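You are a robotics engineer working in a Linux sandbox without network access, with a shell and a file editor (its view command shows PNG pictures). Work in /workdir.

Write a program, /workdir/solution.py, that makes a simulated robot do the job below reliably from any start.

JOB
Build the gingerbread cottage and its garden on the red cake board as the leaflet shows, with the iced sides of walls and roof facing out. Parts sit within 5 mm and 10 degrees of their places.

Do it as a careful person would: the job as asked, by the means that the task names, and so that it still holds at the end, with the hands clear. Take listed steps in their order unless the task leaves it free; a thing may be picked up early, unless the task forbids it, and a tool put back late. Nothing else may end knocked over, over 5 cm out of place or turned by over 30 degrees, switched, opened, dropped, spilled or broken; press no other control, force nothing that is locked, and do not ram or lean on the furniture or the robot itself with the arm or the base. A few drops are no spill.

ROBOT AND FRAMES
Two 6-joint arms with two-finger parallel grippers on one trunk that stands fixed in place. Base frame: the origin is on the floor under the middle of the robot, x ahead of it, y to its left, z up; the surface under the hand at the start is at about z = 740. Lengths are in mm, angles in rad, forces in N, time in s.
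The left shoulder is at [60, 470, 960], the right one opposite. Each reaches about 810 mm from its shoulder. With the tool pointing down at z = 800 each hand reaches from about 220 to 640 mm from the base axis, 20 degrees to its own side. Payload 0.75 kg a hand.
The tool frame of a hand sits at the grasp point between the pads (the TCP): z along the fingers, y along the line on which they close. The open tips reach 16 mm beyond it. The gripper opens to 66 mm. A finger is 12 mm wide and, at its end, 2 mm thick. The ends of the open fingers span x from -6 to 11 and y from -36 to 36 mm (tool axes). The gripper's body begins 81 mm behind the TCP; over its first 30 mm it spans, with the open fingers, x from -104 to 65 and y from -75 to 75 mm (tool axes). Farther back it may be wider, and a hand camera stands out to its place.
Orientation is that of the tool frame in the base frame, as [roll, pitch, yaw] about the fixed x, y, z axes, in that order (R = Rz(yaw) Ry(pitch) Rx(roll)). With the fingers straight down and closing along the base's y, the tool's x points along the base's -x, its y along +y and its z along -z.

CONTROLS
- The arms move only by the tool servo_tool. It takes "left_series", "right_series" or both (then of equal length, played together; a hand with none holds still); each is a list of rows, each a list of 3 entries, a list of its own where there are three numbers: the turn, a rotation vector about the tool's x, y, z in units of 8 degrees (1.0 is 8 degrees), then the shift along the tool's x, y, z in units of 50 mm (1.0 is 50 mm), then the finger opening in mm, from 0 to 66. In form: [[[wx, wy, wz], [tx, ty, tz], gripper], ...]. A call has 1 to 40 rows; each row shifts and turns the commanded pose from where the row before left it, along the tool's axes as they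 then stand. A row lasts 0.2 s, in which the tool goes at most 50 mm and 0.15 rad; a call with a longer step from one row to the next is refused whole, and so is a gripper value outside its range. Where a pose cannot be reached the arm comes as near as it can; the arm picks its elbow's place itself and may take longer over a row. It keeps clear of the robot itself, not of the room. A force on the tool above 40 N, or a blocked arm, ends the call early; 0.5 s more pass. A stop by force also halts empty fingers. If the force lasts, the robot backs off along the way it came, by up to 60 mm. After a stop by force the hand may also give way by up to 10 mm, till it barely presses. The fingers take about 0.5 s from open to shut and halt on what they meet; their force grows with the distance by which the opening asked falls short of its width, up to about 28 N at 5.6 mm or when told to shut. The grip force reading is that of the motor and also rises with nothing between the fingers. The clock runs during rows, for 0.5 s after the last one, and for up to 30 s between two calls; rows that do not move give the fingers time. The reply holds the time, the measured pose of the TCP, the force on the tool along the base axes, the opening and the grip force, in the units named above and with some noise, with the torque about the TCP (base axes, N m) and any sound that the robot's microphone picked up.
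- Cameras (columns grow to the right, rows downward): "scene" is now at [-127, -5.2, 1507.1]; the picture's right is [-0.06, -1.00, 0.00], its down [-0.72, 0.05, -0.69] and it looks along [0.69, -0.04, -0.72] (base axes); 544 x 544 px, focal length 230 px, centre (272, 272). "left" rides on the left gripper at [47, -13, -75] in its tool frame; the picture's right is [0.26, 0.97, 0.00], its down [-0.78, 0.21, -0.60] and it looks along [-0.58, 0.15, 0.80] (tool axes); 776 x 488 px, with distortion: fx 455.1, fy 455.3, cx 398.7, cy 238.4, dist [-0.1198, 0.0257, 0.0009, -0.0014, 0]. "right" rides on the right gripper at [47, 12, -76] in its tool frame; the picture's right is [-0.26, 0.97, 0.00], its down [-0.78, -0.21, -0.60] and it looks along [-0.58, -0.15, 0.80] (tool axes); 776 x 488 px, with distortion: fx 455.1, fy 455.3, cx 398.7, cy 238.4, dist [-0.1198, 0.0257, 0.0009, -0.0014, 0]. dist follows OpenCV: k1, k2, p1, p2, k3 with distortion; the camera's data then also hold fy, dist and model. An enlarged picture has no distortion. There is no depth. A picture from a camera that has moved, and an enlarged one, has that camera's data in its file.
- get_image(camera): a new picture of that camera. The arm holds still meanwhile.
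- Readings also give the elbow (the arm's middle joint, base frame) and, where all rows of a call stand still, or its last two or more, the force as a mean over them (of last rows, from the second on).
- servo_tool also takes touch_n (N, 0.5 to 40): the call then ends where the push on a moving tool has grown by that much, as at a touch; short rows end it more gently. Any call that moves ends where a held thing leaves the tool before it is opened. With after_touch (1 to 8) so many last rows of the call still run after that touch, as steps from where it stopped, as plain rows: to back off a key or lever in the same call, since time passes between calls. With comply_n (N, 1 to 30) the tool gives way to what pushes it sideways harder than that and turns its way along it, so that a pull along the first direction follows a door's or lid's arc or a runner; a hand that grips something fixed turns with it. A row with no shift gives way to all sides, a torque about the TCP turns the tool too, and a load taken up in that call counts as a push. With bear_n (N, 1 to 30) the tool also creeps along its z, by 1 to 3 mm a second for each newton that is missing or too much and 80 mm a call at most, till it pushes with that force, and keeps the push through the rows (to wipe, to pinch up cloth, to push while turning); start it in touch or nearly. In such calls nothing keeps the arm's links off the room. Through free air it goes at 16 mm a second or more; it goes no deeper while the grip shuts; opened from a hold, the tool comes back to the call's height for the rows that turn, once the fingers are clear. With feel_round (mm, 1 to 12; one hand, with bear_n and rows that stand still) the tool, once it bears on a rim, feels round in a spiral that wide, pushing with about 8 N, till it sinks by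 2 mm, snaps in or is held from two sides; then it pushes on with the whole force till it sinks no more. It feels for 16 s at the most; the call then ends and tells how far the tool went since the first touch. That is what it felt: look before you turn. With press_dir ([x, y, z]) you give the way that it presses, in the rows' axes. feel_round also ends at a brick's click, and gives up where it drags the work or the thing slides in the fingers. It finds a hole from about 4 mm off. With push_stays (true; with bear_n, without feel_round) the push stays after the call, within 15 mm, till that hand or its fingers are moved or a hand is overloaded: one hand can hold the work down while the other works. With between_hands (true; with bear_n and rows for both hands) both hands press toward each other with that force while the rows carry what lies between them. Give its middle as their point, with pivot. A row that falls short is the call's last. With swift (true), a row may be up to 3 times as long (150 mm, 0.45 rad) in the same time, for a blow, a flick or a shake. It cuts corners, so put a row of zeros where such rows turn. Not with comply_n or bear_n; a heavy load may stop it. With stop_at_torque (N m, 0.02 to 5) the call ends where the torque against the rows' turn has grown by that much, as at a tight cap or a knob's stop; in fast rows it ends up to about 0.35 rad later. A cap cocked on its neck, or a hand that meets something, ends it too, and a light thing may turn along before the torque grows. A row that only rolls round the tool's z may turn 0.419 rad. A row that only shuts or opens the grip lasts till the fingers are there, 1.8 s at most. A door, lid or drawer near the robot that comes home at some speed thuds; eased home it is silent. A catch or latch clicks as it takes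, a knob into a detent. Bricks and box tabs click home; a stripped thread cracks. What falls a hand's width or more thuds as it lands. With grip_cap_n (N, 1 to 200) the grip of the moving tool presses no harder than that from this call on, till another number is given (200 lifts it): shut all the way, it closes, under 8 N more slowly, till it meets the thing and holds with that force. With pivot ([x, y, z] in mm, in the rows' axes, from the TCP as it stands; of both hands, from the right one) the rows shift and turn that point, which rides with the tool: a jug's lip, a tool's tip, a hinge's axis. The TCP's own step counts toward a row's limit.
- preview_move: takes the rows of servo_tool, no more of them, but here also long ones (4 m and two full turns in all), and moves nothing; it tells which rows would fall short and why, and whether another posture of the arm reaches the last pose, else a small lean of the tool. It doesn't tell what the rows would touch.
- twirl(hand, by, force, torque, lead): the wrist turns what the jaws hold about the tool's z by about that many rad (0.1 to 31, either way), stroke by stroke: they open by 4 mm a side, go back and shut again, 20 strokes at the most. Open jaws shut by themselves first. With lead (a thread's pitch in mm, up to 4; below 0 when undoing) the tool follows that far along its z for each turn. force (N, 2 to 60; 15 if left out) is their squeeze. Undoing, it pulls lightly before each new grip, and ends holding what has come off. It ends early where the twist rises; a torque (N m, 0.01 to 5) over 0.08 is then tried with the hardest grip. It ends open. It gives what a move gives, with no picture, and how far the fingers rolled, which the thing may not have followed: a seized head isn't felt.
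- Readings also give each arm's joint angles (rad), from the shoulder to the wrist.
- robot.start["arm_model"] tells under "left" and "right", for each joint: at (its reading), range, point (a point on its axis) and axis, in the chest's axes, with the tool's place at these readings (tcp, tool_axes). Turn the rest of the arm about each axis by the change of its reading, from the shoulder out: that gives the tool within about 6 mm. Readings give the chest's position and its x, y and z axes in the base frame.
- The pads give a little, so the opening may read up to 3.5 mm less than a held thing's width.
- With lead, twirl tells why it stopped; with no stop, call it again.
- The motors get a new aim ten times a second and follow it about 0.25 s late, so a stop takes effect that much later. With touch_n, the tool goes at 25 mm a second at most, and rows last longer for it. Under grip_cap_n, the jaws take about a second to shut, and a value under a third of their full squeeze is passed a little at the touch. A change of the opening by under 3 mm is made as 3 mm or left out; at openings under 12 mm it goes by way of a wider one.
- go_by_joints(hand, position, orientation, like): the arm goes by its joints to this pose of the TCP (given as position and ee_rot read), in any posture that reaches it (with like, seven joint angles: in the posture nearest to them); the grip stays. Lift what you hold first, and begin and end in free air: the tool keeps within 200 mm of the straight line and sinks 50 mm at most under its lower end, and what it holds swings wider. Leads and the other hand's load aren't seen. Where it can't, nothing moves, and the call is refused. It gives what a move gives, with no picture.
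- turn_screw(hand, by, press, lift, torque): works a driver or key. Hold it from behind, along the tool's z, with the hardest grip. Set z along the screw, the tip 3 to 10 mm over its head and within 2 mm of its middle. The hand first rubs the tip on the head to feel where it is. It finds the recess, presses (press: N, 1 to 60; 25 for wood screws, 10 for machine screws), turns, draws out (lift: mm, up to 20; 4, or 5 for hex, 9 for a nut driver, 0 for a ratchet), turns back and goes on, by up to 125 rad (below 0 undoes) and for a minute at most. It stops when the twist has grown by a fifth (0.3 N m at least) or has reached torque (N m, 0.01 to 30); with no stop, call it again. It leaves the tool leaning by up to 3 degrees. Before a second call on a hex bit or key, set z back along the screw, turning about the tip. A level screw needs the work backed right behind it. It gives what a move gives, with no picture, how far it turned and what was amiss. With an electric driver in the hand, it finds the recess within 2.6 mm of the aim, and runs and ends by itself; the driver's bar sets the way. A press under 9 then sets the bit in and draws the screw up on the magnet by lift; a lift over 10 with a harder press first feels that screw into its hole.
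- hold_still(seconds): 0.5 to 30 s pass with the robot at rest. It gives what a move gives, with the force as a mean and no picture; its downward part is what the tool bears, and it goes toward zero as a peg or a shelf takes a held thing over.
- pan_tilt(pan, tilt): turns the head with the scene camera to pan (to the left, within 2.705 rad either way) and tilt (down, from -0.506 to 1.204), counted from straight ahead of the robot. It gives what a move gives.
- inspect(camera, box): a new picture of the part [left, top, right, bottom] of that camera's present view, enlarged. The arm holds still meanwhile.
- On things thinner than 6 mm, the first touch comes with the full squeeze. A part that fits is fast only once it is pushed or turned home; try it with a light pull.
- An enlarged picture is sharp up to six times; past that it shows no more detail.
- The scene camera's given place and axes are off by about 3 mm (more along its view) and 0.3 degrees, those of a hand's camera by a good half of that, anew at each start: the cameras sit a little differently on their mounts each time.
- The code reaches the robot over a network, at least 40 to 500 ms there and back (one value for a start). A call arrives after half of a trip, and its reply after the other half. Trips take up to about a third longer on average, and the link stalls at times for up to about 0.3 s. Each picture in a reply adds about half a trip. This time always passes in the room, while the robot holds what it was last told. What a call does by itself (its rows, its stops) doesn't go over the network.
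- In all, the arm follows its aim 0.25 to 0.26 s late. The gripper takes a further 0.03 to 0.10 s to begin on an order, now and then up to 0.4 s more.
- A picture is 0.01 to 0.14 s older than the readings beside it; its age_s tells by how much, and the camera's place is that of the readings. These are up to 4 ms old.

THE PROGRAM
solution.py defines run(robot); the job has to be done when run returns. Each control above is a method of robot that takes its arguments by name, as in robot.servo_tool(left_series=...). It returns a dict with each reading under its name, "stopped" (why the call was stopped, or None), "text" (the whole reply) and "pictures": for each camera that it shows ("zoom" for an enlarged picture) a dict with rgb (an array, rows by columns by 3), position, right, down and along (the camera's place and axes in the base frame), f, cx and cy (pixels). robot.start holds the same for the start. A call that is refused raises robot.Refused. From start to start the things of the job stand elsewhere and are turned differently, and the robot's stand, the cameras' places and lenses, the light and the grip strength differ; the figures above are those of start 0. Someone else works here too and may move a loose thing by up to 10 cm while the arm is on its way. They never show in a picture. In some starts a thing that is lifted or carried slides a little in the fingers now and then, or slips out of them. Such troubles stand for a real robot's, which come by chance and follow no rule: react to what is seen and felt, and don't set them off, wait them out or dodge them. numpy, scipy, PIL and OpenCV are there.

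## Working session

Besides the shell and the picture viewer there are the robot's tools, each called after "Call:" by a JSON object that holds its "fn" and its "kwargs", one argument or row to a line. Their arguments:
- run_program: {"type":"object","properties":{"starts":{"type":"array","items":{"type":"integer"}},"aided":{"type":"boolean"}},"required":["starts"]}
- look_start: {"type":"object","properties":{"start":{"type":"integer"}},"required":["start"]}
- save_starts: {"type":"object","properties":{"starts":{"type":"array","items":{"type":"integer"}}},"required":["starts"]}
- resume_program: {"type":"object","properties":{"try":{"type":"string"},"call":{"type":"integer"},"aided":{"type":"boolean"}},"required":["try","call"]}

Start 0 reads:
t: 0.0
left_position: [348.8, 51.9, 980.0]
left_ee_rot: [3.122, -0.014, 3.136]
left_ft_force: [0.3, 0.2, -0.5]
left_ft_torque: [0.01, -0.02, 0.04]
left_opening: 66.0
left_grip_force: 0.0
left_joint angles: [0.967, 0.576, 0.0, 0.995, 0.0, 1.597, 0.962]
left_elbow: [180.9, 295.0, 1179.1]
right_position: [428.1, -304.1, 1032.0]
right_ee_rot: [-3.134, -0.019, -3.138]
right_ft_force: [0.0, -0.4, -0.3]
right_ft_torque: [-0.03, 0.05, 0.02]
right_opening: 66.0
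right_grip_force: 0.1
right_joint angles: [0.422, 0.166, 0.0, 1.452, 0.003, 1.545, 0.419]
right_elbow: [159.0, -425.8, 1246.0]
chest position: [0.1, -0.2, 960.0]
chest axes: [[1.0, 0.0, 0.0], [0.0, 1.0, 0.0], [0.0, 0.0, 1.0]]
head pan, tilt: [-0.065, 0.81]
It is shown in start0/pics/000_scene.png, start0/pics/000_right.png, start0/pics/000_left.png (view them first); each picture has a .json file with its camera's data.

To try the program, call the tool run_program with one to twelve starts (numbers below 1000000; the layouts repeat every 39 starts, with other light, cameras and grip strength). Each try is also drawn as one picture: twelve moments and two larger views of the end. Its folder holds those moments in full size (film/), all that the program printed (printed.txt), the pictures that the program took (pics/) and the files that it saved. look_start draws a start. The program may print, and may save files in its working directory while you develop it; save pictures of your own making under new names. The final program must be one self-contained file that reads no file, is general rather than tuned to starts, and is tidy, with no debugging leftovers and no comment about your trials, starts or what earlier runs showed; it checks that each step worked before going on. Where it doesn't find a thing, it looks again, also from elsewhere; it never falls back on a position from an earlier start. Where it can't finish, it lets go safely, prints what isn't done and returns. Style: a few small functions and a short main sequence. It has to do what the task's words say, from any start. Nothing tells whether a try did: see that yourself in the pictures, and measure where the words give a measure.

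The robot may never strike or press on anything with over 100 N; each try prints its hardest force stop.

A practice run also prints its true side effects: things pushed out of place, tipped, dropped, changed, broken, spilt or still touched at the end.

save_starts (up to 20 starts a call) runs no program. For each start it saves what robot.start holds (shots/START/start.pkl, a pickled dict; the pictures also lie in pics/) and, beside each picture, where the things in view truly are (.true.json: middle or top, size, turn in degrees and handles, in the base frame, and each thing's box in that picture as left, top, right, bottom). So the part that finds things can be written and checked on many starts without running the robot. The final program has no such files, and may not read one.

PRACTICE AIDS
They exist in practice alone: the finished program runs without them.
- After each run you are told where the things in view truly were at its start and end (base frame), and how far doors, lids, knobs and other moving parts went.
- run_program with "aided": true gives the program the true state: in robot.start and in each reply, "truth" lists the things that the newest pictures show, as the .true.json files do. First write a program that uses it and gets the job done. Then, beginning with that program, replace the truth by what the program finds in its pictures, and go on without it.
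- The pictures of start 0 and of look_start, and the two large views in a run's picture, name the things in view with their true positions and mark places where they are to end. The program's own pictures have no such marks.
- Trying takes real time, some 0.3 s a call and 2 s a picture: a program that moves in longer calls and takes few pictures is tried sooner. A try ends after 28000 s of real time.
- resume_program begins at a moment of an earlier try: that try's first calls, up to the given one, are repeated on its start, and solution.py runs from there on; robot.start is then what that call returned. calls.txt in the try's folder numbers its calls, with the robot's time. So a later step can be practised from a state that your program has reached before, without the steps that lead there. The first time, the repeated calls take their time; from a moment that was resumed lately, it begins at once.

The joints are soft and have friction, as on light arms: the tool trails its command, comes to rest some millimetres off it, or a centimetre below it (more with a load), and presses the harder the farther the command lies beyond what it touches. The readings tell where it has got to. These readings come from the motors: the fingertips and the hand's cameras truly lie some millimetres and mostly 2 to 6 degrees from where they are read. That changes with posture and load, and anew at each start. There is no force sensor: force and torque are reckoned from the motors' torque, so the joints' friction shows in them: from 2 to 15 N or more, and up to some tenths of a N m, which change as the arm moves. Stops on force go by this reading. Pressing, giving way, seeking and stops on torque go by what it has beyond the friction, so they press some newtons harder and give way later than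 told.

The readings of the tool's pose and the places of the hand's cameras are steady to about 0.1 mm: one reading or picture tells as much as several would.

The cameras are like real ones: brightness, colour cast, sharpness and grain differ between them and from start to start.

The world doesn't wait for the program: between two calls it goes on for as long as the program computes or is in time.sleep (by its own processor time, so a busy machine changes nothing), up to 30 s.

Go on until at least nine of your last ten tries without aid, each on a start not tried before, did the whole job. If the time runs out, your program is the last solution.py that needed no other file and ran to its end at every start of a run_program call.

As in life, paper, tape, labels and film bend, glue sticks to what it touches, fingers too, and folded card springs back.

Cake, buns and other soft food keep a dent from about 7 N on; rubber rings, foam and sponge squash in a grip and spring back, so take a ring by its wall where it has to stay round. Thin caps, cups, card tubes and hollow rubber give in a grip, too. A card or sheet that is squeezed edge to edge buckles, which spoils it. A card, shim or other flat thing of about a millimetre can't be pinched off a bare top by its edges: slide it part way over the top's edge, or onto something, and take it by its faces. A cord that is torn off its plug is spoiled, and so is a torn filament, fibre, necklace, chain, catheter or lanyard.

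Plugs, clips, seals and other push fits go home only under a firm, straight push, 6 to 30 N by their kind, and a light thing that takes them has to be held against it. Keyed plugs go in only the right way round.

```bash
cd /workdir; ls -laR . | head -50; cat start0/pics/*.json; nproc; free -g; python3 -V; pip list 2>/dev/null | head -80
```

```text
.:
total 16
drwxr-xr-x  4 agent agent 4096 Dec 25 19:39 .
drwxr-xr-x 22 root  root  4096 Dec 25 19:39 ..
drwxr-xr-x  2 agent agent 4096 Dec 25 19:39 pics
drwxr-xr-x  3 agent agent 4096 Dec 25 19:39 start0

./pics:
total 8
drwxr-xr-x 2 agent agent 4096 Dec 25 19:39 .
drwxr-xr-x 4 agent agent 4096 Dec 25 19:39 ..

./start0:
total 12
drwxr-xr-x 3 agent agent 4096 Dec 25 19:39 .
drwxr-xr-x 4 agent agent 4096 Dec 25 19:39 ..
drwxr-xr-x 2 agent agent 4096 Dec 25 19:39 pics

./start0/pics:
total 1396
drwxr-xr-x 2 agent agent   4096 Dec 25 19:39 .
drwxr-xr-x 3 agent agent   4096 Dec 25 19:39 ..
-rw-r--r-- 1 agent agent    274 Jan  1  1970 000_left.json
-rw-r--r-- 1 agent agent 493256 Jan  1  1970 000_left.png
-rw-r--r-- 1 agent agent    278 Jan  1  1970 000_right.json
-rw-r--r-- 1 agent agent 509104 Jan  1  1970 000_right.png
-rw-r--r-- 1 agent agent    197 Jan  1  1970 000_scene.json
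-rw-r--r-- 1 agent agent 397735 Jan  1  1970 000_scene.png
{"position": [302.5, 37.6, 1055.9], "right": [-0.2508, 0.9678, 0.0238], "down": [0.7844, 0.1887, 0.5909], "along": [0.5674, 0.1669, -0.8064], "f": 455.1, "cx": 398.7, "cy": 238.4, "fy": 455.3, "dist": [-0.1198, 0.0257, 0.0009, -0.0014, 0], "model": "radial", "age_s": 0.033}{"position": [382.3, -291.6, 1108.4], "right": [0.2536, 0.9672, -0.0091], "down": [0.7866, -0.2008, 0.5839], "along": [0.5629, -0.1552, -0.8118], "f": 455.1, "cx": 398.7, "cy": 238.4, "fy": 455.3, "dist": [-0.1198, 0.0257, 0.0009, -0.0014, 0], "model": "radial", "age_s": 0.022}{"position": [-127.0, -5.2, 1507.1], "right": [-0.0648, -0.9979, 0.0], "down": [-0.7227, 0.0469, -0.6896], "along": [0.6882, -0.0447, -0.7242], "f": 229.8, "cx": 272.0, "cy": 272.0, "age_s": 0.017}2
               total        used        free      shared  buff/cache   available
Mem:               3           0           3           0           0           3
Swap:              0           0           0
Python 3.13.15
```

View /workdir/start0/pics/000_scene.png

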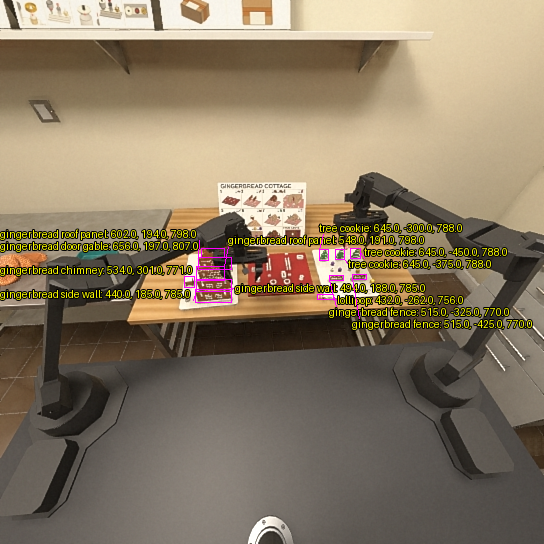

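View /workdir/start0/pics/000_left.png

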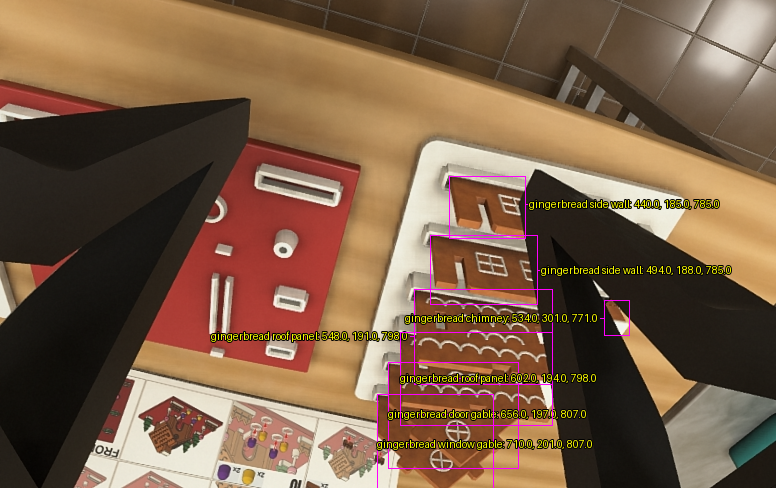

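View /workdir/start0/pics/000_right.png

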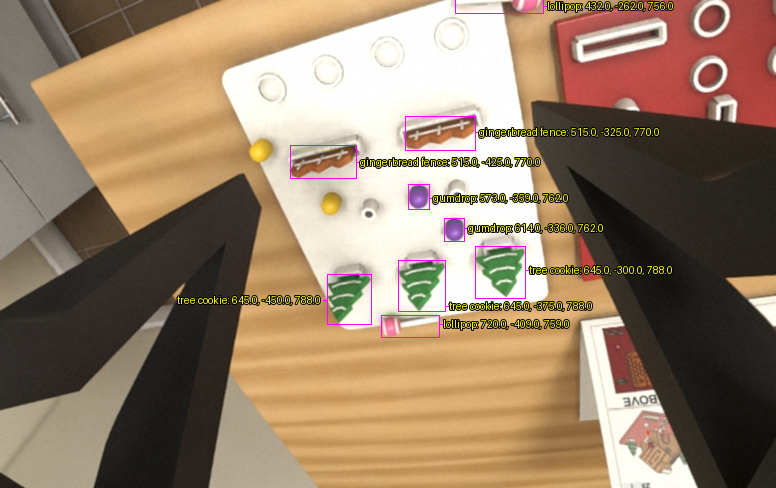

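Call:
{"fn": "save_starts", "kwargs": {
  "starts": [0,1,2,3,4,5,6,7,8,9,10,11,12,13,14,15,16,17,18,19]
}}

```text
shots/0: start.pkl, pics/000_scene.true.json, pics/000_right.true.json, pics/000_left.true.json
shots/1: start.pkl, pics/000_scene.true.json, pics/000_right.true.json, pics/000_left.true.json
shots/2: start.pkl, pics/000_scene.true.json, pics/000_right.true.json, pics/000_left.true.json
shots/3: start.pkl, pics/000_scene.true.json, pics/000_right.true.json, pics/000_left.true.json
shots/4: start.pkl, pics/000_scene.true.json, pics/000_right.true.json, pics/000_left.true.json
shots/5: start.pkl, pics/000_scene.true.json, pics/000_right.true.json, pics/000_left.true.json
shots/6: start.pkl, pics/000_scene.true.json, pics/000_right.true.json, pics/000_left.true.json
shots/7: start.pkl, pics/000_scene.true.json, pics/000_right.true.json, pics/000_left.true.json
shots/8: start.pkl, pics/000_scene.true.json, pics/000_right.true.json, pics/000_left.true.json
shots/9: start.pkl, pics/000_scene.true.json, pics/000_right.true.json, pics/000_left.true.json
shots/10: start.pkl, pics/000_scene.true.json, pics/000_right.true.json, pics/000_left.true.json
shots/11: start.pkl, pics/000_scene.true.json, pics/000_right.true.json, pics/000_left.true.json
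shots/12: start.pkl, pics/000_scene.true.json, pics/000_right.true.json, pics/000_left.true.json
shots/13: start.pkl, pics/000_scene.true.json, pics/000_right.true.json, pics/000_left.true.json
shots/14: start.pkl, pics/000_scene.true.json, pics/000_right.true.json, pics/000_left.true.json
shots/15: start.pkl, pics/000_scene.true.json, pics/000_right.true.json, pics/000_left.true.json
shots/16: start.pkl, pics/000_scene.true.json, pics/000_right.true.json, pics/000_left.true.json
shots/17: start.pkl, pics/000_scene.true.json, pics/000_right.true.json, pics/000_left.true.json
shots/18: start.pkl, pics/000_scene.true.json, pics/000_right.true.json, pics/000_left.true.json
shots/19: start.pkl, pics/000_scene.true.json, pics/000_right.true.json, pics/000_left.true.json
```

```bash
cd /workdir; ls -la shots/0 shots/0/pics; cat shots/0/pics/000_scene.true.json; echo; python3 -c "
import pickle
d=pickle.load(open('shots/0/start.pkl','rb'))
for k,v in d.items():
    if k=='pictures':
        for c,p in v.items(): print(c,{a:(b if a!='rgb' else b.shape) for a,b in p.items()})
    else: print(k,':',v)
"; python3 -c "
import cv2,scipy,numpy,PIL;print(cv2.__version__,scipy.__version__,numpy.__version__,PIL.__version__)"; python3 -c "import matplotlib" ; python3 -c "import numba"; which gcc cc
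```

```text
shots/0:
total 3104
drwxr-xr-x  3 agent agent    4096 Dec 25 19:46 .
drwxr-xr-x 22 agent agent    4096 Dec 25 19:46 ..
drwxr-xr-x  2 agent agent    4096 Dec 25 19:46 pics
-rw-r--r--  1 agent agent 3164836 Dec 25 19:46 start.pkl

shots/0/pics:
total 1436
drwxr-xr-x 2 agent agent   4096 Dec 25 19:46 .
drwxr-xr-x 3 agent agent   4096 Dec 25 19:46 ..
-rw-r--r-- 1 agent agent    274 Jan  1  1970 000_left.json
-rw-r--r-- 1 agent agent 508194 Jan  1  1970 000_left.png
-rw-r--r-- 1 agent agent   2566 Jan  1  1970 000_left.true.json
-rw-r--r-- 1 agent agent    278 Jan  1  1970 000_right.json
-rw-r--r-- 1 agent agent 520245 Jan  1  1970 000_right.png
-rw-r--r-- 1 agent agent   2623 Jan  1  1970 000_right.true.json
-rw-r--r-- 1 agent agent    197 Jan  1  1970 000_scene.json
-rw-r--r-- 1 agent agent 401132 Jan  1  1970 000_scene.png
-rw-r--r-- 1 agent agent   2711 Jan  1  1970 000_scene.true.json
{"time_s": 0.0, "things": [{"name": "gingerbread side wall", "centre": [440.0, 185.0, 785.0], "size": [130.0, 6.0, 66.0], "yaw": -87.0, "tilt": 0, "foot_top_z": [752.0, 818.0], "box": [195, 289, 231, 302]}, {"name": "gingerbread side wall", "centre": [494.0, 188.0, 785.0], "size": [130.0, 6.0, 66.0], "yaw": -87.0, "tilt": 0, "foot_top_z": [752.0, 818.0], "box": [196, 279, 231, 291]}, {"name": "gingerbread door gable", "centre": [656.0, 197.0, 807.0], "size": [130.0, 6.0, 111.0], "yaw": -87.0, "tilt": 0, "foot_top_z": [752.0, 863.0], "box": [201, 248, 224, 257]}, {"name": "gingerbread window gable", "centre": [710.0, 201.0, 807.0], "size": [130.0, 6.0, 111.0], "yaw": -87.0, "tilt": 0, "foot_top_z": [752.0, 863.0]}, {"name": "gingerbread roof panel", "centre": [548.0, 191.0, 798.0], "size": [130.0, 6.0, 92.0], "yaw": -87.0, "tilt": 0, "foot_top_z": [752.0, 844.0], "box": [196, 266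, 224, 280]}, {"name": "gingerbread roof panel", "centre": [602.0, 194.0, 798.0], "size": [130.0, 6.0, 92.0], "yaw": -87.0, "tilt": 0, "foot_top_z": [752.0, 844.0], "box": [198, 257, 231, 269]}, {"name": "gingerbread chimney", "centre": [534.0, 301.0, 771.0], "size": [32.0, 26.0, 38.0], "yaw": -87.0, "tilt": 0, "foot_top_z": [752.0, 790.0], "box": [184, 276, 194, 287]}, {"name": "tree cookie", "centre": [645.0, -300.0, 788.0], "size": [46.0, 6.0, 72.0], "yaw": -90.0, "tilt": 0, "foot_top_z": [752.0, 824.0], "box": [319, 249, 328, 260]}, {"name": "tree cookie", "centre": [645.0, -375.0, 788.0], "size": [46.0, 6.0, 72.0], "yaw": -90.0, "tilt": 0, "foot_top_z": [752.0, 824.0], "box": [335, 249, 344, 259]}, {"name": "tree cookie", "centre": [645.0, -450.0, 788.0], "size": [46.0, 6.0, 72.0], "yaw": -90.0, "tilt": 0, "foot_top_z": [752.0, 824.0], "box": [350, 248, 360, 258]}, {"name": "lollipop", "centre": [432.0, -262.0, 756.0], "size": [22.0, 21.0, 63.0], "yaw": 172.0, "tilt": 104, "foot_top_z": [734.0, 777.0], "box": [317, 294, 333, 299]}, {"name": "lollipop", "centre": [720.0, -409.0, 759.0], "size": [22.0, 21.0, 63.0], "yaw": -3.0, "tilt": 81, "foot_top_z": [740.0, 779.0]}, {"name": "gingerbread fence", "centre": [515.0, -325.0, 770.0], "size": [54.0, 6.0, 37.0], "yaw": -90.0, "tilt": 0, "foot_top_z": [752.0, 789.0], "box": [329, 275, 343, 280]}, {"name": "gingerbread fence", "centre": [515.0, -425.0, 770.0], "size": [54.0, 6.0, 37.0], "yaw": -90.0, "tilt": 0, "foot_top_z": [752.0, 789.0], "box": [352, 274, 366, 279]}, {"name": "gumdrop", "centre": [614.0, -336.0, 762.0], "size": [18.0, 18.0, 20.0], "yaw": 156.0, "tilt": 0, "foot_top_z": [752.0, 771.0]}, {"name": "gumdrop", "centre": [573.0, -359.0, 762.0], "size": [18.0, 18.0, 20.0], "yaw": -88.0, "tilt": 0, "foot_top_z":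 [752.0, 771.0]}]}
stopped : None
text : t: 0.0
left_position: [348.8, 51.9, 980.0]
left_ee_rot: [3.122, -0.014, 3.136]
left_ft_force: [0.3, 0.2, -0.5]
left_ft_torque: [0.01, -0.02, 0.04]
left_opening: 66.0
left_grip_force: 0.0
left_joint angles: [0.967, 0.576, 0.0, 0.995, 0.0, 1.597, 0.962]
left_elbow: [180.9, 295.0, 1179.1]
right_position: [428.1, -304.1, 1032.0]
right_ee_rot: [-3.134, -0.019, -3.138]
right_ft_force: [0.0, -0.4, -0.3]
right_ft_torque: [-0.03, 0.05, 0.02]
right_opening: 66.0
right_grip_force: 0.1
right_joint angles: [0.422, 0.166, 0.0, 1.452, 0.003, 1.545, 0.419]
right_elbow: [159.0, -425.8, 1246.0]
chest position: [0.1, -0.2, 960.0]
chest axes: [[1.0, 0.0, 0.0], [0.0, 1.0, 0.0], [0.0, 0.0, 1.0]]
head pan, tilt: [-0.065, 0.81]
t : 0.0
left_position : [348.8, 51.9, 980.0]
left_ee_rot : [3.122, -0.014, 3.136]
left_ft_force : [0.3, 0.2, -0.5]
left_ft_torque : [0.01, -0.02, 0.04]
left_opening : 66.0
left_grip_force : 0.0
left_joint angles : [0.967, 0.576, 0.0, 0.995, 0.0, 1.597, 0.962]
left_elbow : [180.9, 295.0, 1179.1]
right_position : [428.1, -304.1, 1032.0]
right_ee_rot : [-3.134, -0.019, -3.138]
right_ft_force : [0.0, -0.4, -0.3]
right_ft_torque : [-0.03, 0.05, 0.02]
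right_opening : 66.0
right_grip_force : 0.1
right_joint angles : [0.422, 0.166, 0.0, 1.452, 0.003, 1.545, 0.419]
right_elbow : [159.0, -425.8, 1246.0]
chest position : [0.1, -0.2, 960.0]
chest axes : [[1.0, 0.0, 0.0], [0.0, 1.0, 0.0], [0.0, 0.0, 1.0]]
head pan, tilt : [-0.065, 0.81]
scene {'position': array([-127. ,   -5.2, 1507.1]), 'right': array([-0.0648, -0.9979,  0.    ]), 'down': array([-0.7227,  0.0469, -0.6896]), 'along': array([ 0.6882, -0.0447, -0.7242]), 'f': 229.8, 'cx': 272.0, 'cy': 272.0, 'age_s': 0.017, 'rgb': (544, 544, 3)}
right {'position': array([ 382.3, -291.6, 1108.4]), 'right': array([ 0.2536,  0.9672, -0.0091]), 'down': array([ 0.7866, -0.2008,  0.5839]), 'along': array([ 0.5629, -0.1552, -0.8118]), 'f': 455.1, 'cx': 398.7, 'cy': 238.4, 'fy': 455.3, 'dist': array([-0.1198,  0.0257,  0.0009, -0.0014,  0.    ]), 'model': 'radial', 'age_s': 0.022, 'rgb': (488, 776, 3)}
left {'position': array([ 302.5,   37.6, 1055.9]), 'right': array([-0.2508,  0.9678,  0.0238]), 'down': array([0.7844, 0.1887, 0.5909]), 'along': array([ 0.5674,  0.1669, -0.8064]), 'f': 455.1, 'cx': 398.7, 'cy': 238.4, 'fy': 455.3, 'dist': array([-0.1198,  0.0257,  0.0009, -0.0014,  0.    ]), 'model': 'radial', 'age_s': 0.033, 'rgb': (488, 776, 3)}
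arm_model : {'left': {'at': [0.96639, 0.57526, 0.0, 0.99431, 0.00087, 1.59698, 0.9608], 'range': [[-3.05433, 3.05433], [-1.81514, 1.22173], [0.0, 0.0], [0.03491, 3.10669], [-3.05433, 3.05433], [-1.8326, 2.19911], [-3.05433, 3.05433]], 'point': [[60.0, 470.0, -48.0], [60.0, 470.0, 0.0], [60.0, 470.0, 0.0], [181.1, 294.6, 219.3], [294.8, 130.0, 219.6], [351.6, 47.7, 219.7], [350.0, 49.8, 115.0]], 'axis': [[0.0, 0.0, -1.0], [0.8229, 0.5682, 0.0], [0.0, 0.0, 0.0], [0.8229, 0.5682, 0.0], [-0.5682, 0.8229, -0.0012], [0.8229, 0.5682, -0.0008], [0.0149, -0.0201, 0.9997]], 'slides': [False, False, False, False, False, False, False], 'tcp': [348.7, 51.7, 20.0], 'tool_axes': [[-0.9999, 0.0047, 0.0142], [0.005, 0.9998, 0.02], [-0.0141, 0.0201, -0.9997]]}, 'right': {'at': [0.4222, 0.16598, 0.0, 1.45211, 0.00262, 1.54444, 0.41836], 'range': [[-3.05433, 3.05433], [-1.81514, 1.22173], [0.0, 0.0], [0.03491, 3.10669], [-3.05433, 3.05433], [-1.8326, 2.19911], [-3.05433, 3.05433]], 'point': [[60.0, -470.0, -48.1], [60.0, -470.0, 0.0], [60.0, -470.0, 0.0], [158.8, -425.6, 286.0], [341.0, -343.7, 276.5], [432.1, -302.8, 271.8], [430.0, -303.5, 167.1]], 'axis': [[0.0, 0.0, 1.0], [-0.4098, 0.9122, 0.0], [0.0, 0.0, 0.0], [-0.4098, 0.9122, 0.0], [0.9111, 0.4094, -0.0474], [-0.4097, 0.9122, 0.0026], [-0.0203, -0.0062, -0.9998]], 'slides': [False, False, False, False, False, False, False], 'tcp': [428.2, -304.0, 72.1], 'tool_axes': [[-0.9998, -0.003, 0.0195], [-0.0031, 1.0, -0.0062], [-0.0195, -0.0062, -0.9998]]}}
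4.12.0 1.16.1 2.3.5 12.3.0Traceback (most recent call last):
  File "<string>", line 1, in <module>
    import matplotlib
ModuleNotFoundError: No module named 'matplotlib'
Traceback (most recent call last):
  File "<string>", line 1, in <module>
    import numba
ModuleNotFoundError: No module named 'numba'
which: no gcc in (/usr/local/sbin:/usr/local/bin:/usr/sbin:/usr/bin:/sbin:/bin)
which: no cc in (/usr/local/sbin:/usr/local/bin:/usr/sbin:/usr/bin:/sbin:/bin)
```

Call:
{"fn": "save_starts", "kwargs": {
  "starts": [20,21,22,23,24,25,26,27,28,29,30,31,32,33,34,35,36,37,38]
}}

```text
shots/20: start.pkl, pics/000_scene.true.json, pics/000_right.true.json, pics/000_left.true.json
shots/21: start.pkl, pics/000_scene.true.json, pics/000_right.true.json, pics/000_left.true.json
shots/22: start.pkl, pics/000_scene.true.json, pics/000_right.true.json, pics/000_left.true.json
shots/23: start.pkl, pics/000_scene.true.json, pics/000_right.true.json, pics/000_left.true.json
shots/24: start.pkl, pics/000_scene.true.json, pics/000_right.true.json, pics/000_left.true.json
shots/25: start.pkl, pics/000_scene.true.json, pics/000_right.true.json, pics/000_left.true.json
shots/26: start.pkl, pics/000_scene.true.json, pics/000_right.true.json, pics/000_left.true.json
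shots/27: start.pkl, pics/000_scene.true.json, pics/000_right.true.json, pics/000_left.true.json
shots/28: start.pkl, pics/000_scene.true.json, pics/000_right.true.json, pics/000_left.true.json
shots/29: start.pkl, pics/000_scene.true.json, pics/000_right.true.json, pics/000_left.true.json
shots/30: start.pkl, pics/000_scene.true.json, pics/000_right.true.json, pics/000_left.true.json
shots/31: start.pkl, pics/000_scene.true.json, pics/000_right.true.json, pics/000_left.true.json
shots/32: start.pkl, pics/000_scene.true.json, pics/000_right.true.json, pics/000_left.true.json
shots/33: start.pkl, pics/000_scene.true.json, pics/000_right.true.json, pics/000_left.true.json
shots/34: start.pkl, pics/000_scene.true.json, pics/000_right.true.json, pics/000_left.true.json
shots/35: start.pkl, pics/000_scene.true.json, pics/000_right.true.json, pics/000_left.true.json
shots/36: start.pkl, pics/000_scene.true.json, pics/000_right.true.json, pics/000_left.true.json
shots/37: start.pkl, pics/000_scene.true.json, pics/000_right.true.json, pics/000_left.true.json
shots/38: start.pkl, pics/000_scene.true.json, pics/000_right.true.json, pics/000_left.true.json
```

```bash
cd /workdir; mkdir -p dev tmp; cat > dev/montage.py <<'E'
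import cv2,numpy as np,sys
def montage(ims,cols,out,labels=None):
    h=max(i.shape[0] for i in ims);w=max(i.shape[1] for i in ims)
    rows=(len(ims)+cols-1)//cols
    M=np.zeros((rows*h,cols*w,3),np.uint8)
    for k,i in enumerate(ims):
        r,c=divmod(k,cols);M[r*h:r*h+i.shape[0],c*w:c*w+i.shape[1]]=i
        if labels: cv2.putText(M,str(labels[k]),(c*w+4,r*h+18),0,0.6,(0,255,255),2)
    cv2.imwrite(out,M)
E
python3 -c "
import sys;sys.path.insert(0,'dev')
from montage import *
for g in range(2):
  S=list(range(g*20,min(39,g*20+20)))
  ims=[cv2.resize(cv2.imread(f'shots/{s}/pics/000_scene.png')[150:350,140:420],None,fx=1.6,fy=1.6,interpolation=cv2.INTER_CUBIC) for s in S]
  montage(ims,4,f'tmp/m{g}.png',S)
"
python3 - <<'E'
import json,pickle
for s in range(39):
    d=pickle.load(open(f'/workdir/shots/{s}/start.pkl','rb'))
    print('==',s,d['left_position'],d['right_position'],d['chest position'],d['head pan, tilt'])
    if s>5: continue
    seen={}
    for c in ['scene','left','right']:
        for t in json.load(open(f'/workdir/shots/{s}/pics/000_{c}.true.json'))['things']:
            seen[(t['name'],tuple(t['centre']))]=t
    for k in sorted(seen): t=seen[k];print('   ',t['name'],t['centre'],t['size'],t['yaw'],t['tilt'],t['foot_top_z'],[ (a,b) for a,b in t.items() if a not in ('name','centre','size','yaw','tilt','foot_top_z','box')])
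E
```

```text
== 0 [348.8, 51.9, 980.0] [428.1, -304.1, 1032.0] [0.1, -0.2, 960.0] [-0.065, 0.81]
    gingerbread chimney [534.0, 301.0, 771.0] [32.0, 26.0, 38.0] -87.0 0 [752.0, 790.0] []
    gingerbread door gable [656.0, 197.0, 807.0] [130.0, 6.0, 111.0] -87.0 0 [752.0, 863.0] []
    gingerbread fence [515.0, -425.0, 770.0] [54.0, 6.0, 37.0] -90.0 0 [752.0, 789.0] []
    gingerbread fence [515.0, -325.0, 770.0] [54.0, 6.0, 37.0] -90.0 0 [752.0, 789.0] []
    gingerbread roof panel [548.0, 191.0, 798.0] [130.0, 6.0, 92.0] -87.0 0 [752.0, 844.0] []
    gingerbread roof panel [602.0, 194.0, 798.0] [130.0, 6.0, 92.0] -87.0 0 [752.0, 844.0] []
    gingerbread side wall [440.0, 185.0, 785.0] [130.0, 6.0, 66.0] -87.0 0 [752.0, 818.0] []
    gingerbread side wall [494.0, 188.0, 785.0] [130.0, 6.0, 66.0] -87.0 0 [752.0, 818.0] []
    gingerbread window gable [710.0, 201.0, 807.0] [130.0, 6.0, 111.0] -87.0 0 [752.0, 863.0] []
    gumdrop [573.0, -359.0, 762.0] [18.0, 18.0, 20.0] -88.0 0 [752.0, 771.0] []
    gumdrop [614.0, -336.0, 762.0] [18.0, 18.0, 20.0] 156.0 0 [752.0, 771.0] []
    lollipop [432.0, -262.0, 756.0] [22.0, 21.0, 63.0] 172.0 104 [734.0, 777.0] []
    lollipop [720.0, -409.0, 759.0] [22.0, 21.0, 63.0] -3.0 81 [740.0, 779.0] []
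    tree cookie [645.0, -450.0, 788.0] [46.0, 6.0, 72.0] -90.0 0 [752.0, 824.0] []
    tree cookie [645.0, -375.0, 788.0] [46.0, 6.0, 72.0] -90.0 0 [752.0, 824.0] []
    tree cookie [645.0, -300.0, 788.0] [46.0, 6.0, 72.0] -90.0 0 [752.0, 824.0] []
== 1 [345.8, 68.2, 1022.5] [381.5, -350.2, 1041.1] [-0.2, 0.0, 960.0] [-0.096, 0.808]
    gingerbread chimney [508.0, 296.0, 771.0] [32.0, 26.0, 38.0] -96.0 0 [752.0, 790.0] []
    gingerbread door gable [611.0, 174.0, 807.0] [130.0, 6.0, 111.0] -96.0 0 [752.0, 863.0] []
    gingerbread fence [465.0, -425.0, 770.0] [54.0, 6.0, 37.0] -90.0 0 [752.0, 789.0] []
    gingerbread fence [465.0, -325.0, 770.0] [54.0, 6.0, 37.0] -90.0 0 [752.0, 789.0] []
    gingerbread roof panel [504.0, 186.0, 798.0] [130.0, 6.0, 92.0] -96.0 0 [752.0, 844.0] []
    gingerbread roof panel [557.0, 180.0, 798.0] [130.0, 6.0, 92.0] -96.0 0 [752.0, 844.0] []
    gingerbread side wall [396.0, 198.0, 785.0] [130.0, 6.0, 66.0] -96.0 0 [752.0, 818.0] []
    gingerbread side wall [450.0, 192.0, 785.0] [130.0, 6.0, 66.0] -96.0 0 [752.0, 818.0] []
    gingerbread window gable [665.0, 168.0, 807.0] [130.0, 6.0, 111.0] -96.0 0 [752.0, 863.0] []
    gumdrop [561.0, -299.0, 762.0] [18.0, 18.0, 20.0] 107.0 0 [752.0, 771.0] []
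    lollipop [372.0, -416.0, 754.0] [22.0, 21.0, 63.0] -135.0 100 [735.0, 774.0] []
    lollipop [478.0, -243.0, 748.0] [22.0, 21.0, 63.0] -54.0 81 [728.0, 767.0] []
    sugar door [434.0, 304.0, 773.0] [24.0, 6.0, 42.0] -6.0 0 [752.0, 794.0] []
    tree cookie [595.0, -450.0, 788.0] [46.0, 6.0, 72.0] -90.0 0 [752.0, 824.0] []
    tree cookie [595.0, -375.0, 788.0] [46.0, 6.0, 72.0] -90.0 0 [752.0, 824.0] []
    tree cookie [595.0, -300.0, 788.0] [46.0, 6.0, 72.0] -90.0 0 [752.0, 824.0] []
== 2 [349.0, 51.4, 968.8] [368.4, -321.0, 973.4] [-0.0, 0.1, 959.8] [-0.202, 0.871]
    gingerbread chimney [437.0, 290.0, 771.0] [32.0, 26.0, 38.0] -87.0 0 [752.0, 790.0] []
    gingerbread door gable [559.0, 187.0, 807.0] [130.0, 6.0, 111.0] -87.0 0 [752.0, 863.0] []
    gingerbread fence [408.0, -328.0, 770.0] [54.0, 6.0, 37.0] -89.0 0 [752.0, 789.0] []
    gingerbread fence [411.0, -428.0, 770.0] [54.0, 6.0, 37.0] -89.0 0 [752.0, 789.0] []
    gingerbread roof panel [451.0, 180.0, 798.0] [130.0, 6.0, 92.0] -87.0 0 [752.0, 844.0] []
    gingerbread roof panel [505.0, 184.0, 798.0] [130.0, 6.0, 92.0] -87.0 0 [752.0, 844.0] []
    gingerbread side wall [344.0, 174.0, 785.0] [130.0, 6.0, 66.0] -87.0 0 [752.0, 818.0] []
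    gingerbread side wall [398.0, 177.0, 785.0] [130.0, 6.0, 66.0] -87.0 0 [752.0, 818.0] []
    gingerbread window gable [613.0, 190.0, 807.0] [130.0, 6.0, 111.0] -87.0 0 [752.0, 863.0] []
    gumdrop [365.0, -323.0, 762.0] [18.0, 18.0, 20.0] -48.0 0 [752.0, 771.0] []
    lollipop [496.0, -375.0, 759.0] [22.0, 21.0, 63.0] 146.0 81 [740.0, 779.0] []
    lollipop [503.0, -302.0, 759.0] [22.0, 21.0, 63.0] 148.0 81 [740.0, 779.0] []
    sugar door [362.0, 285.0, 773.0] [24.0, 6.0, 42.0] 3.0 0 [752.0, 794.0] []
    tree cookie [538.0, -300.0, 788.0] [46.0, 6.0, 72.0] -89.0 0 [752.0, 824.0] []
    tree cookie [540.0, -375.0, 788.0] [46.0, 6.0, 72.0] -89.0 0 [752.0, 824.0] []
    tree cookie [541.0, -450.0, 788.0] [46.0, 6.0, 72.0] -89.0 0 [752.0, 824.0] []
== 3 [282.8, 60.9, 1042.7] [334.8, -311.9, 1058.6] [0.1, -0.1, 960.2] [-0.005, 0.916]
    gingerbread chimney [320.0, 282.0, 771.0] [32.0, 26.0, 38.0] -6.0 0 [752.0, 790.0] []
    gingerbread door gable [556.0, 180.0, 807.0] [130.0, 6.0, 111.0] -90.0 0 [752.0, 863.0] []
    gingerbread fence [418.0, -418.0, 770.0] [54.0, 6.0, 37.0] -92.0 0 [752.0, 789.0] []
    gingerbread fence [422.0, -318.0, 770.0] [54.0, 6.0, 37.0] -92.0 0 [752.0, 789.0] []
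    gingerbread roof panel [448.0, 180.0, 798.0] [130.0, 6.0, 92.0] -90.0 0 [752.0, 844.0] []
    gingerbread roof panel [502.0, 180.0, 798.0] [130.0, 6.0, 92.0] -90.0 0 [752.0, 844.0] []
    gingerbread side wall [340.0, 180.0, 785.0] [130.0, 6.0, 66.0] -90.0 0 [752.0, 818.0] []
    gingerbread side wall [394.0, 180.0, 785.0] [130.0, 6.0, 66.0] -90.0 0 [752.0, 818.0] []
    gingerbread window gable [610.0, 180.0, 807.0] [130.0, 6.0, 111.0] -90.0 0 [752.0, 863.0] []
    gumdrop [393.0, -259.0, 762.0] [18.0, 18.0, 20.0] 133.0 0 [752.0, 771.0] []
    lollipop [334.0, -370.0, 757.0] [22.0, 21.0, 63.0] -125.0 106 [734.0, 779.0] []
    lollipop [458.0, -283.0, 759.0] [22.0, 21.0, 63.0] 60.0 81 [740.0, 779.0] []
    sugar door [365.0, 290.0, 773.0] [24.0, 6.0, 42.0] 0.0 0 [752.0, 794.0] []
    tree cookie [547.0, -448.0, 788.0] [46.0, 6.0, 72.0] -92.0 0 [752.0, 824.0] []
    tree cookie [550.0, -373.0, 788.0] [46.0, 6.0, 72.0] -92.0 0 [752.0, 824.0] []
    tree cookie [553.0, -298.0, 788.0] [46.0, 6.0, 72.0] -92.0 0 [752.0, 824.0] []
== 4 [286.7, 36.0, 1048.5] [445.8, -373.4, 1001.9] [0.1, 0.1, 959.9] [-0.028, 0.709]
    gingerbread chimney [445.0, 288.0, 771.0] [32.0, 26.0, 38.0] -91.0 0 [752.0, 790.0] []
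    gingerbread door gable [558.0, 175.0, 807.0] [130.0, 6.0, 111.0] -91.0 0 [752.0, 863.0] []
    gingerbread fence [415.0, -425.0, 770.0] [54.0, 6.0, 37.0] -90.0 0 [752.0, 789.0] []
    gingerbread fence [415.0, -325.0, 770.0] [54.0, 6.0, 37.0] -90.0 0 [752.0, 789.0] []
    gingerbread roof panel [450.0, 178.0, 798.0] [130.0, 6.0, 92.0] -91.0 0 [752.0, 844.0] []
    gingerbread roof panel [504.0, 177.0, 798.0] [130.0, 6.0, 92.0] -91.0 0 [752.0, 844.0] []
    gingerbread side wall [343.0, 181.0, 785.0] [130.0, 6.0, 66.0] -91.0 0 [752.0, 818.0] []
    gingerbread side wall [397.0, 179.0, 785.0] [130.0, 6.0, 66.0] -91.0 0 [752.0, 818.0] []
    gingerbread window gable [612.0, 174.0, 807.0] [130.0, 6.0, 111.0] -91.0 0 [752.0, 863.0] []
    gumdrop [421.0, -266.0, 762.0] [18.0, 18.0, 20.0] -173.0 0 [752.0, 771.0] []
    lollipop [379.0, -327.0, 759.0] [22.0, 21.0, 63.0] -23.0 81 [740.0, 779.0] []
    lollipop [604.0, -455.0, 759.0] [22.0, 21.0, 63.0] -90.0 79 [739.0, 779.0] []
    sugar door [370.0, 290.0, 773.0] [24.0, 6.0, 42.0] -1.0 0 [752.0, 794.0] []
    tree cookie [545.0, -450.0, 788.0] [46.0, 6.0, 72.0] -90.0 0 [752.0, 824.0] []
    tree cookie [545.0, -375.0, 788.0] [46.0, 6.0, 72.0] -90.0 0 [752.0, 824.0] []
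    tree cookie [545.0, -300.0, 788.0] [46.0, 6.0, 72.0] -90.0 0 [752.0, 824.0] []
== 5 [394.0, 136.6, 972.6] [298.6, -744.3, 1068.1] [0.1, 0.0, 960.0] [-0.026, 0.885]
    biscuit rack [574.0, 264.0, 756.0] [230.0, 320.0, 32.0] -88.0 0 [740.0, 772.0] []
    gingerbread chimney [535.0, 347.0, 771.0] [32.0, 26.0, 38.0] -88.0 0 [752.0, 790.0] []
    gingerbread door gable [656.0, 242.0, 807.0] [130.0, 6.0, 111.0] -88.0 0 [752.0, 863.0] []
    gingerbread fence [512.0, -383.0, 770.0] [54.0, 6.0, 37.0] -91.0 0 [752.0, 789.0] []
    gingerbread fence [513.0, -283.0, 770.0] [54.0, 6.0, 37.0] -91.0 0 [752.0, 789.0] []
    gingerbread roof panel [548.0, 238.0, 798.0] [130.0, 6.0, 92.0] -88.0 0 [752.0, 844.0] []
    gingerbread roof panel [602.0, 240.0, 798.0] [130.0, 6.0, 92.0] -88.0 0 [752.0, 844.0] []
    gingerbread side wall [440.0, 233.0, 785.0] [130.0, 6.0, 66.0] -88.0 0 [752.0, 818.0] []
    gingerbread side wall [494.0, 236.0, 785.0] [130.0, 6.0, 66.0] -88.0 0 [752.0, 818.0] []
    gingerbread window gable [709.0, 244.0, 807.0] [130.0, 6.0, 111.0] -88.0 0 [752.0, 863.0] []
    gumdrop [473.0, -423.0, 762.0] [18.0, 18.0, 20.0] -148.0 0 [752.0, 771.0] []
    gumdrop [473.0, -382.0, 762.0] [18.0, 18.0, 20.0] 105.0 0 [752.0, 771.0] []
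    sugar door [460.0, 344.0, 773.0] [24.0, 6.0, 42.0] 2.0 0 [752.0, 794.0] []
    tree cookie [642.0, -409.0, 788.0] [46.0, 6.0, 72.0] -91.0 0 [752.0, 824.0] []
    tree cookie [643.0, -334.0, 788.0] [46.0, 6.0, 72.0] -91.0 0 [752.0, 824.0] []
    tree cookie [643.0, -259.0, 788.0] [46.0, 6.0, 72.0] -91.0 0 [752.0, 824.0] []
== 6 [287.9, -6.1, 947.7] [351.6, -274.2, 1000.1] [-0.0, 0.0, 960.0] [-0.283, 0.932]
== 7 [332.0, 121.7, 1004.4] [363.0, -206.5, 1051.6] [-0.1, 0.0, 959.8] [-0.075, 0.827]
== 8 [390.3, 147.8, 970.0] [307.6, -174.8, 1076.9] [0.0, -0.1, 959.9] [0.058, 0.798]
== 9 [324.0, 142.8, 1046.4] [328.1, -130.7, 1045.0] [-0.1, -0.1, 960.1] [0.061, 0.813]
== 10 [330.8, 126.0, 1047.8] [379.5, -173.1, 997.1] [0.0, -0.2, 959.9] [0.106, 0.899]
== 11 [288.1, 20.7, 1077.9] [387.7, -422.5, 1079.3] [0.0, -0.1, 960.2] [-0.188, 1.077]
== 12 [339.3, 100.2, 1043.6] [429.3, -263.4, 1007.9] [0.1, 0.1, 960.2] [0.07, 0.88]
== 13 [349.6, 44.7, 998.9] [405.4, -365.1, 1038.9] [-0.0, -0.1, 960.0] [-0.108, 0.974]
== 14 [275.3, 89.4, 1061.4] [365.7, -298.7, 1041.6] [-0.1, 0.1, 959.8] [0.014, 0.974]
== 15 [352.4, 8.6, 1009.6] [372.9, -348.4, 977.2] [-0.1, -0.2, 960.0] [-0.119, 0.813]
== 16 [285.7, -30.3, 946.8] [396.9, -432.5, 1071.5] [0.0, 0.0, 959.9] [-0.234, 0.901]
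== 17 [287.3, 26.7, 1035.4] [410.1, -316.4, 1069.1] [0.1, 0.0, 960.0] [-0.159, 1.03]
== 18 [289.4, 4.7, 1068.1] [315.8, -382.9, 1052.7] [0.1, 0.1, 960.0] [-0.204, 0.845]
== 19 [286.4, 42.0, 1051.4] [426.3, -331.6, 980.4] [-0.2, -0.0, 959.9] [-0.143, 0.721]
== 20 [447.3, 261.0, 979.2] [338.1, -98.9, 1013.2] [0.1, -0.1, 960.1] [0.04, 0.752]
== 21 [314.6, 162.1, 1054.8] [326.1, -135.0, 1017.3] [-0.0, 0.0, 960.0] [0.157, 1.012]
== 22 [346.1, 70.7, 1025.4] [349.4, -327.5, 1008.7] [0.0, 0.1, 959.9] [-0.152, 0.857]
== 23 [348.2, 56.6, 975.4] [353.2, -352.1, 1052.9] [0.2, 0.0, 960.0] [0.014, 0.834]
== 24 [278.2, 79.8, 1052.8] [355.3, -219.8, 1049.0] [0.2, -0.1, 960.1] [-0.04, 0.864]
== 25 [287.1, 28.7, 1037.2] [365.3, -311.9, 1081.2] [0.1, 0.0, 960.1] [-0.147, 0.962]
== 26 [373.6, 185.6, 994.9] [372.9, -186.3, 1007.6] [-0.0, -0.1, 960.0] [-0.051, 0.618]
== 27 [385.4, 160.1, 950.0] [377.1, -176.4, 970.1] [-0.2, 0.1, 960.0] [0.162, 0.682]
== 28 [275.2, 89.6, 1070.3] [385.3, -158.8, 982.0] [-0.1, 0.1, 960.1] [-0.07, 1.014]
== 29 [338.6, 99.3, 1022.6] [382.7, -227.4, 1000.8] [0.1, -0.1, 960.2] [0.059, 0.925]
== 30 [346.2, 68.0, 1030.0] [378.5, -330.2, 1078.0] [0.0, 0.1, 960.0] [-0.082, 0.712]
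== 31 [352.5, -6.3, 982.2] [374.9, -287.7, 1043.7] [0.2, -0.0, 959.9] [-0.251, 0.935]
== 32 [333.6, 118.4, 1036.5] [330.0, -125.0, 1050.7] [0.0, 0.1, 959.9] [-0.035, 0.848]
== 33 [353.0, 7.1, 1006.0] [332.4, -253.6, 1079.4] [0.0, 0.1, 960.2] [-0.117, 0.904]
== 34 [376.4, 647.7, 1049.9] [380.0, -336.7, 1059.6] [0.1, 0.0, 960.0] [-0.086, 0.749]
== 35 [351.2, 20.5, 978.8] [338.7, -245.4, 1062.4] [0.1, 0.1, 960.0] [0.007, 0.986]
== 36 [288.0, 1.3, 948.2] [337.0, -322.6, 1043.9] [-0.2, 0.0, 960.0] [-0.169, 0.81]
== 37 [346.2, 67.9, 1021.5] [441.3, -357.4, 994.2] [0.1, 0.0, 960.0] [-0.082, 1.011]
== 38 [268.2, 108.8, 1073.3] [271.0, -99.5, 1069.0] [-0.1, 0.0, 960.0] [0.058, 0.969]
```

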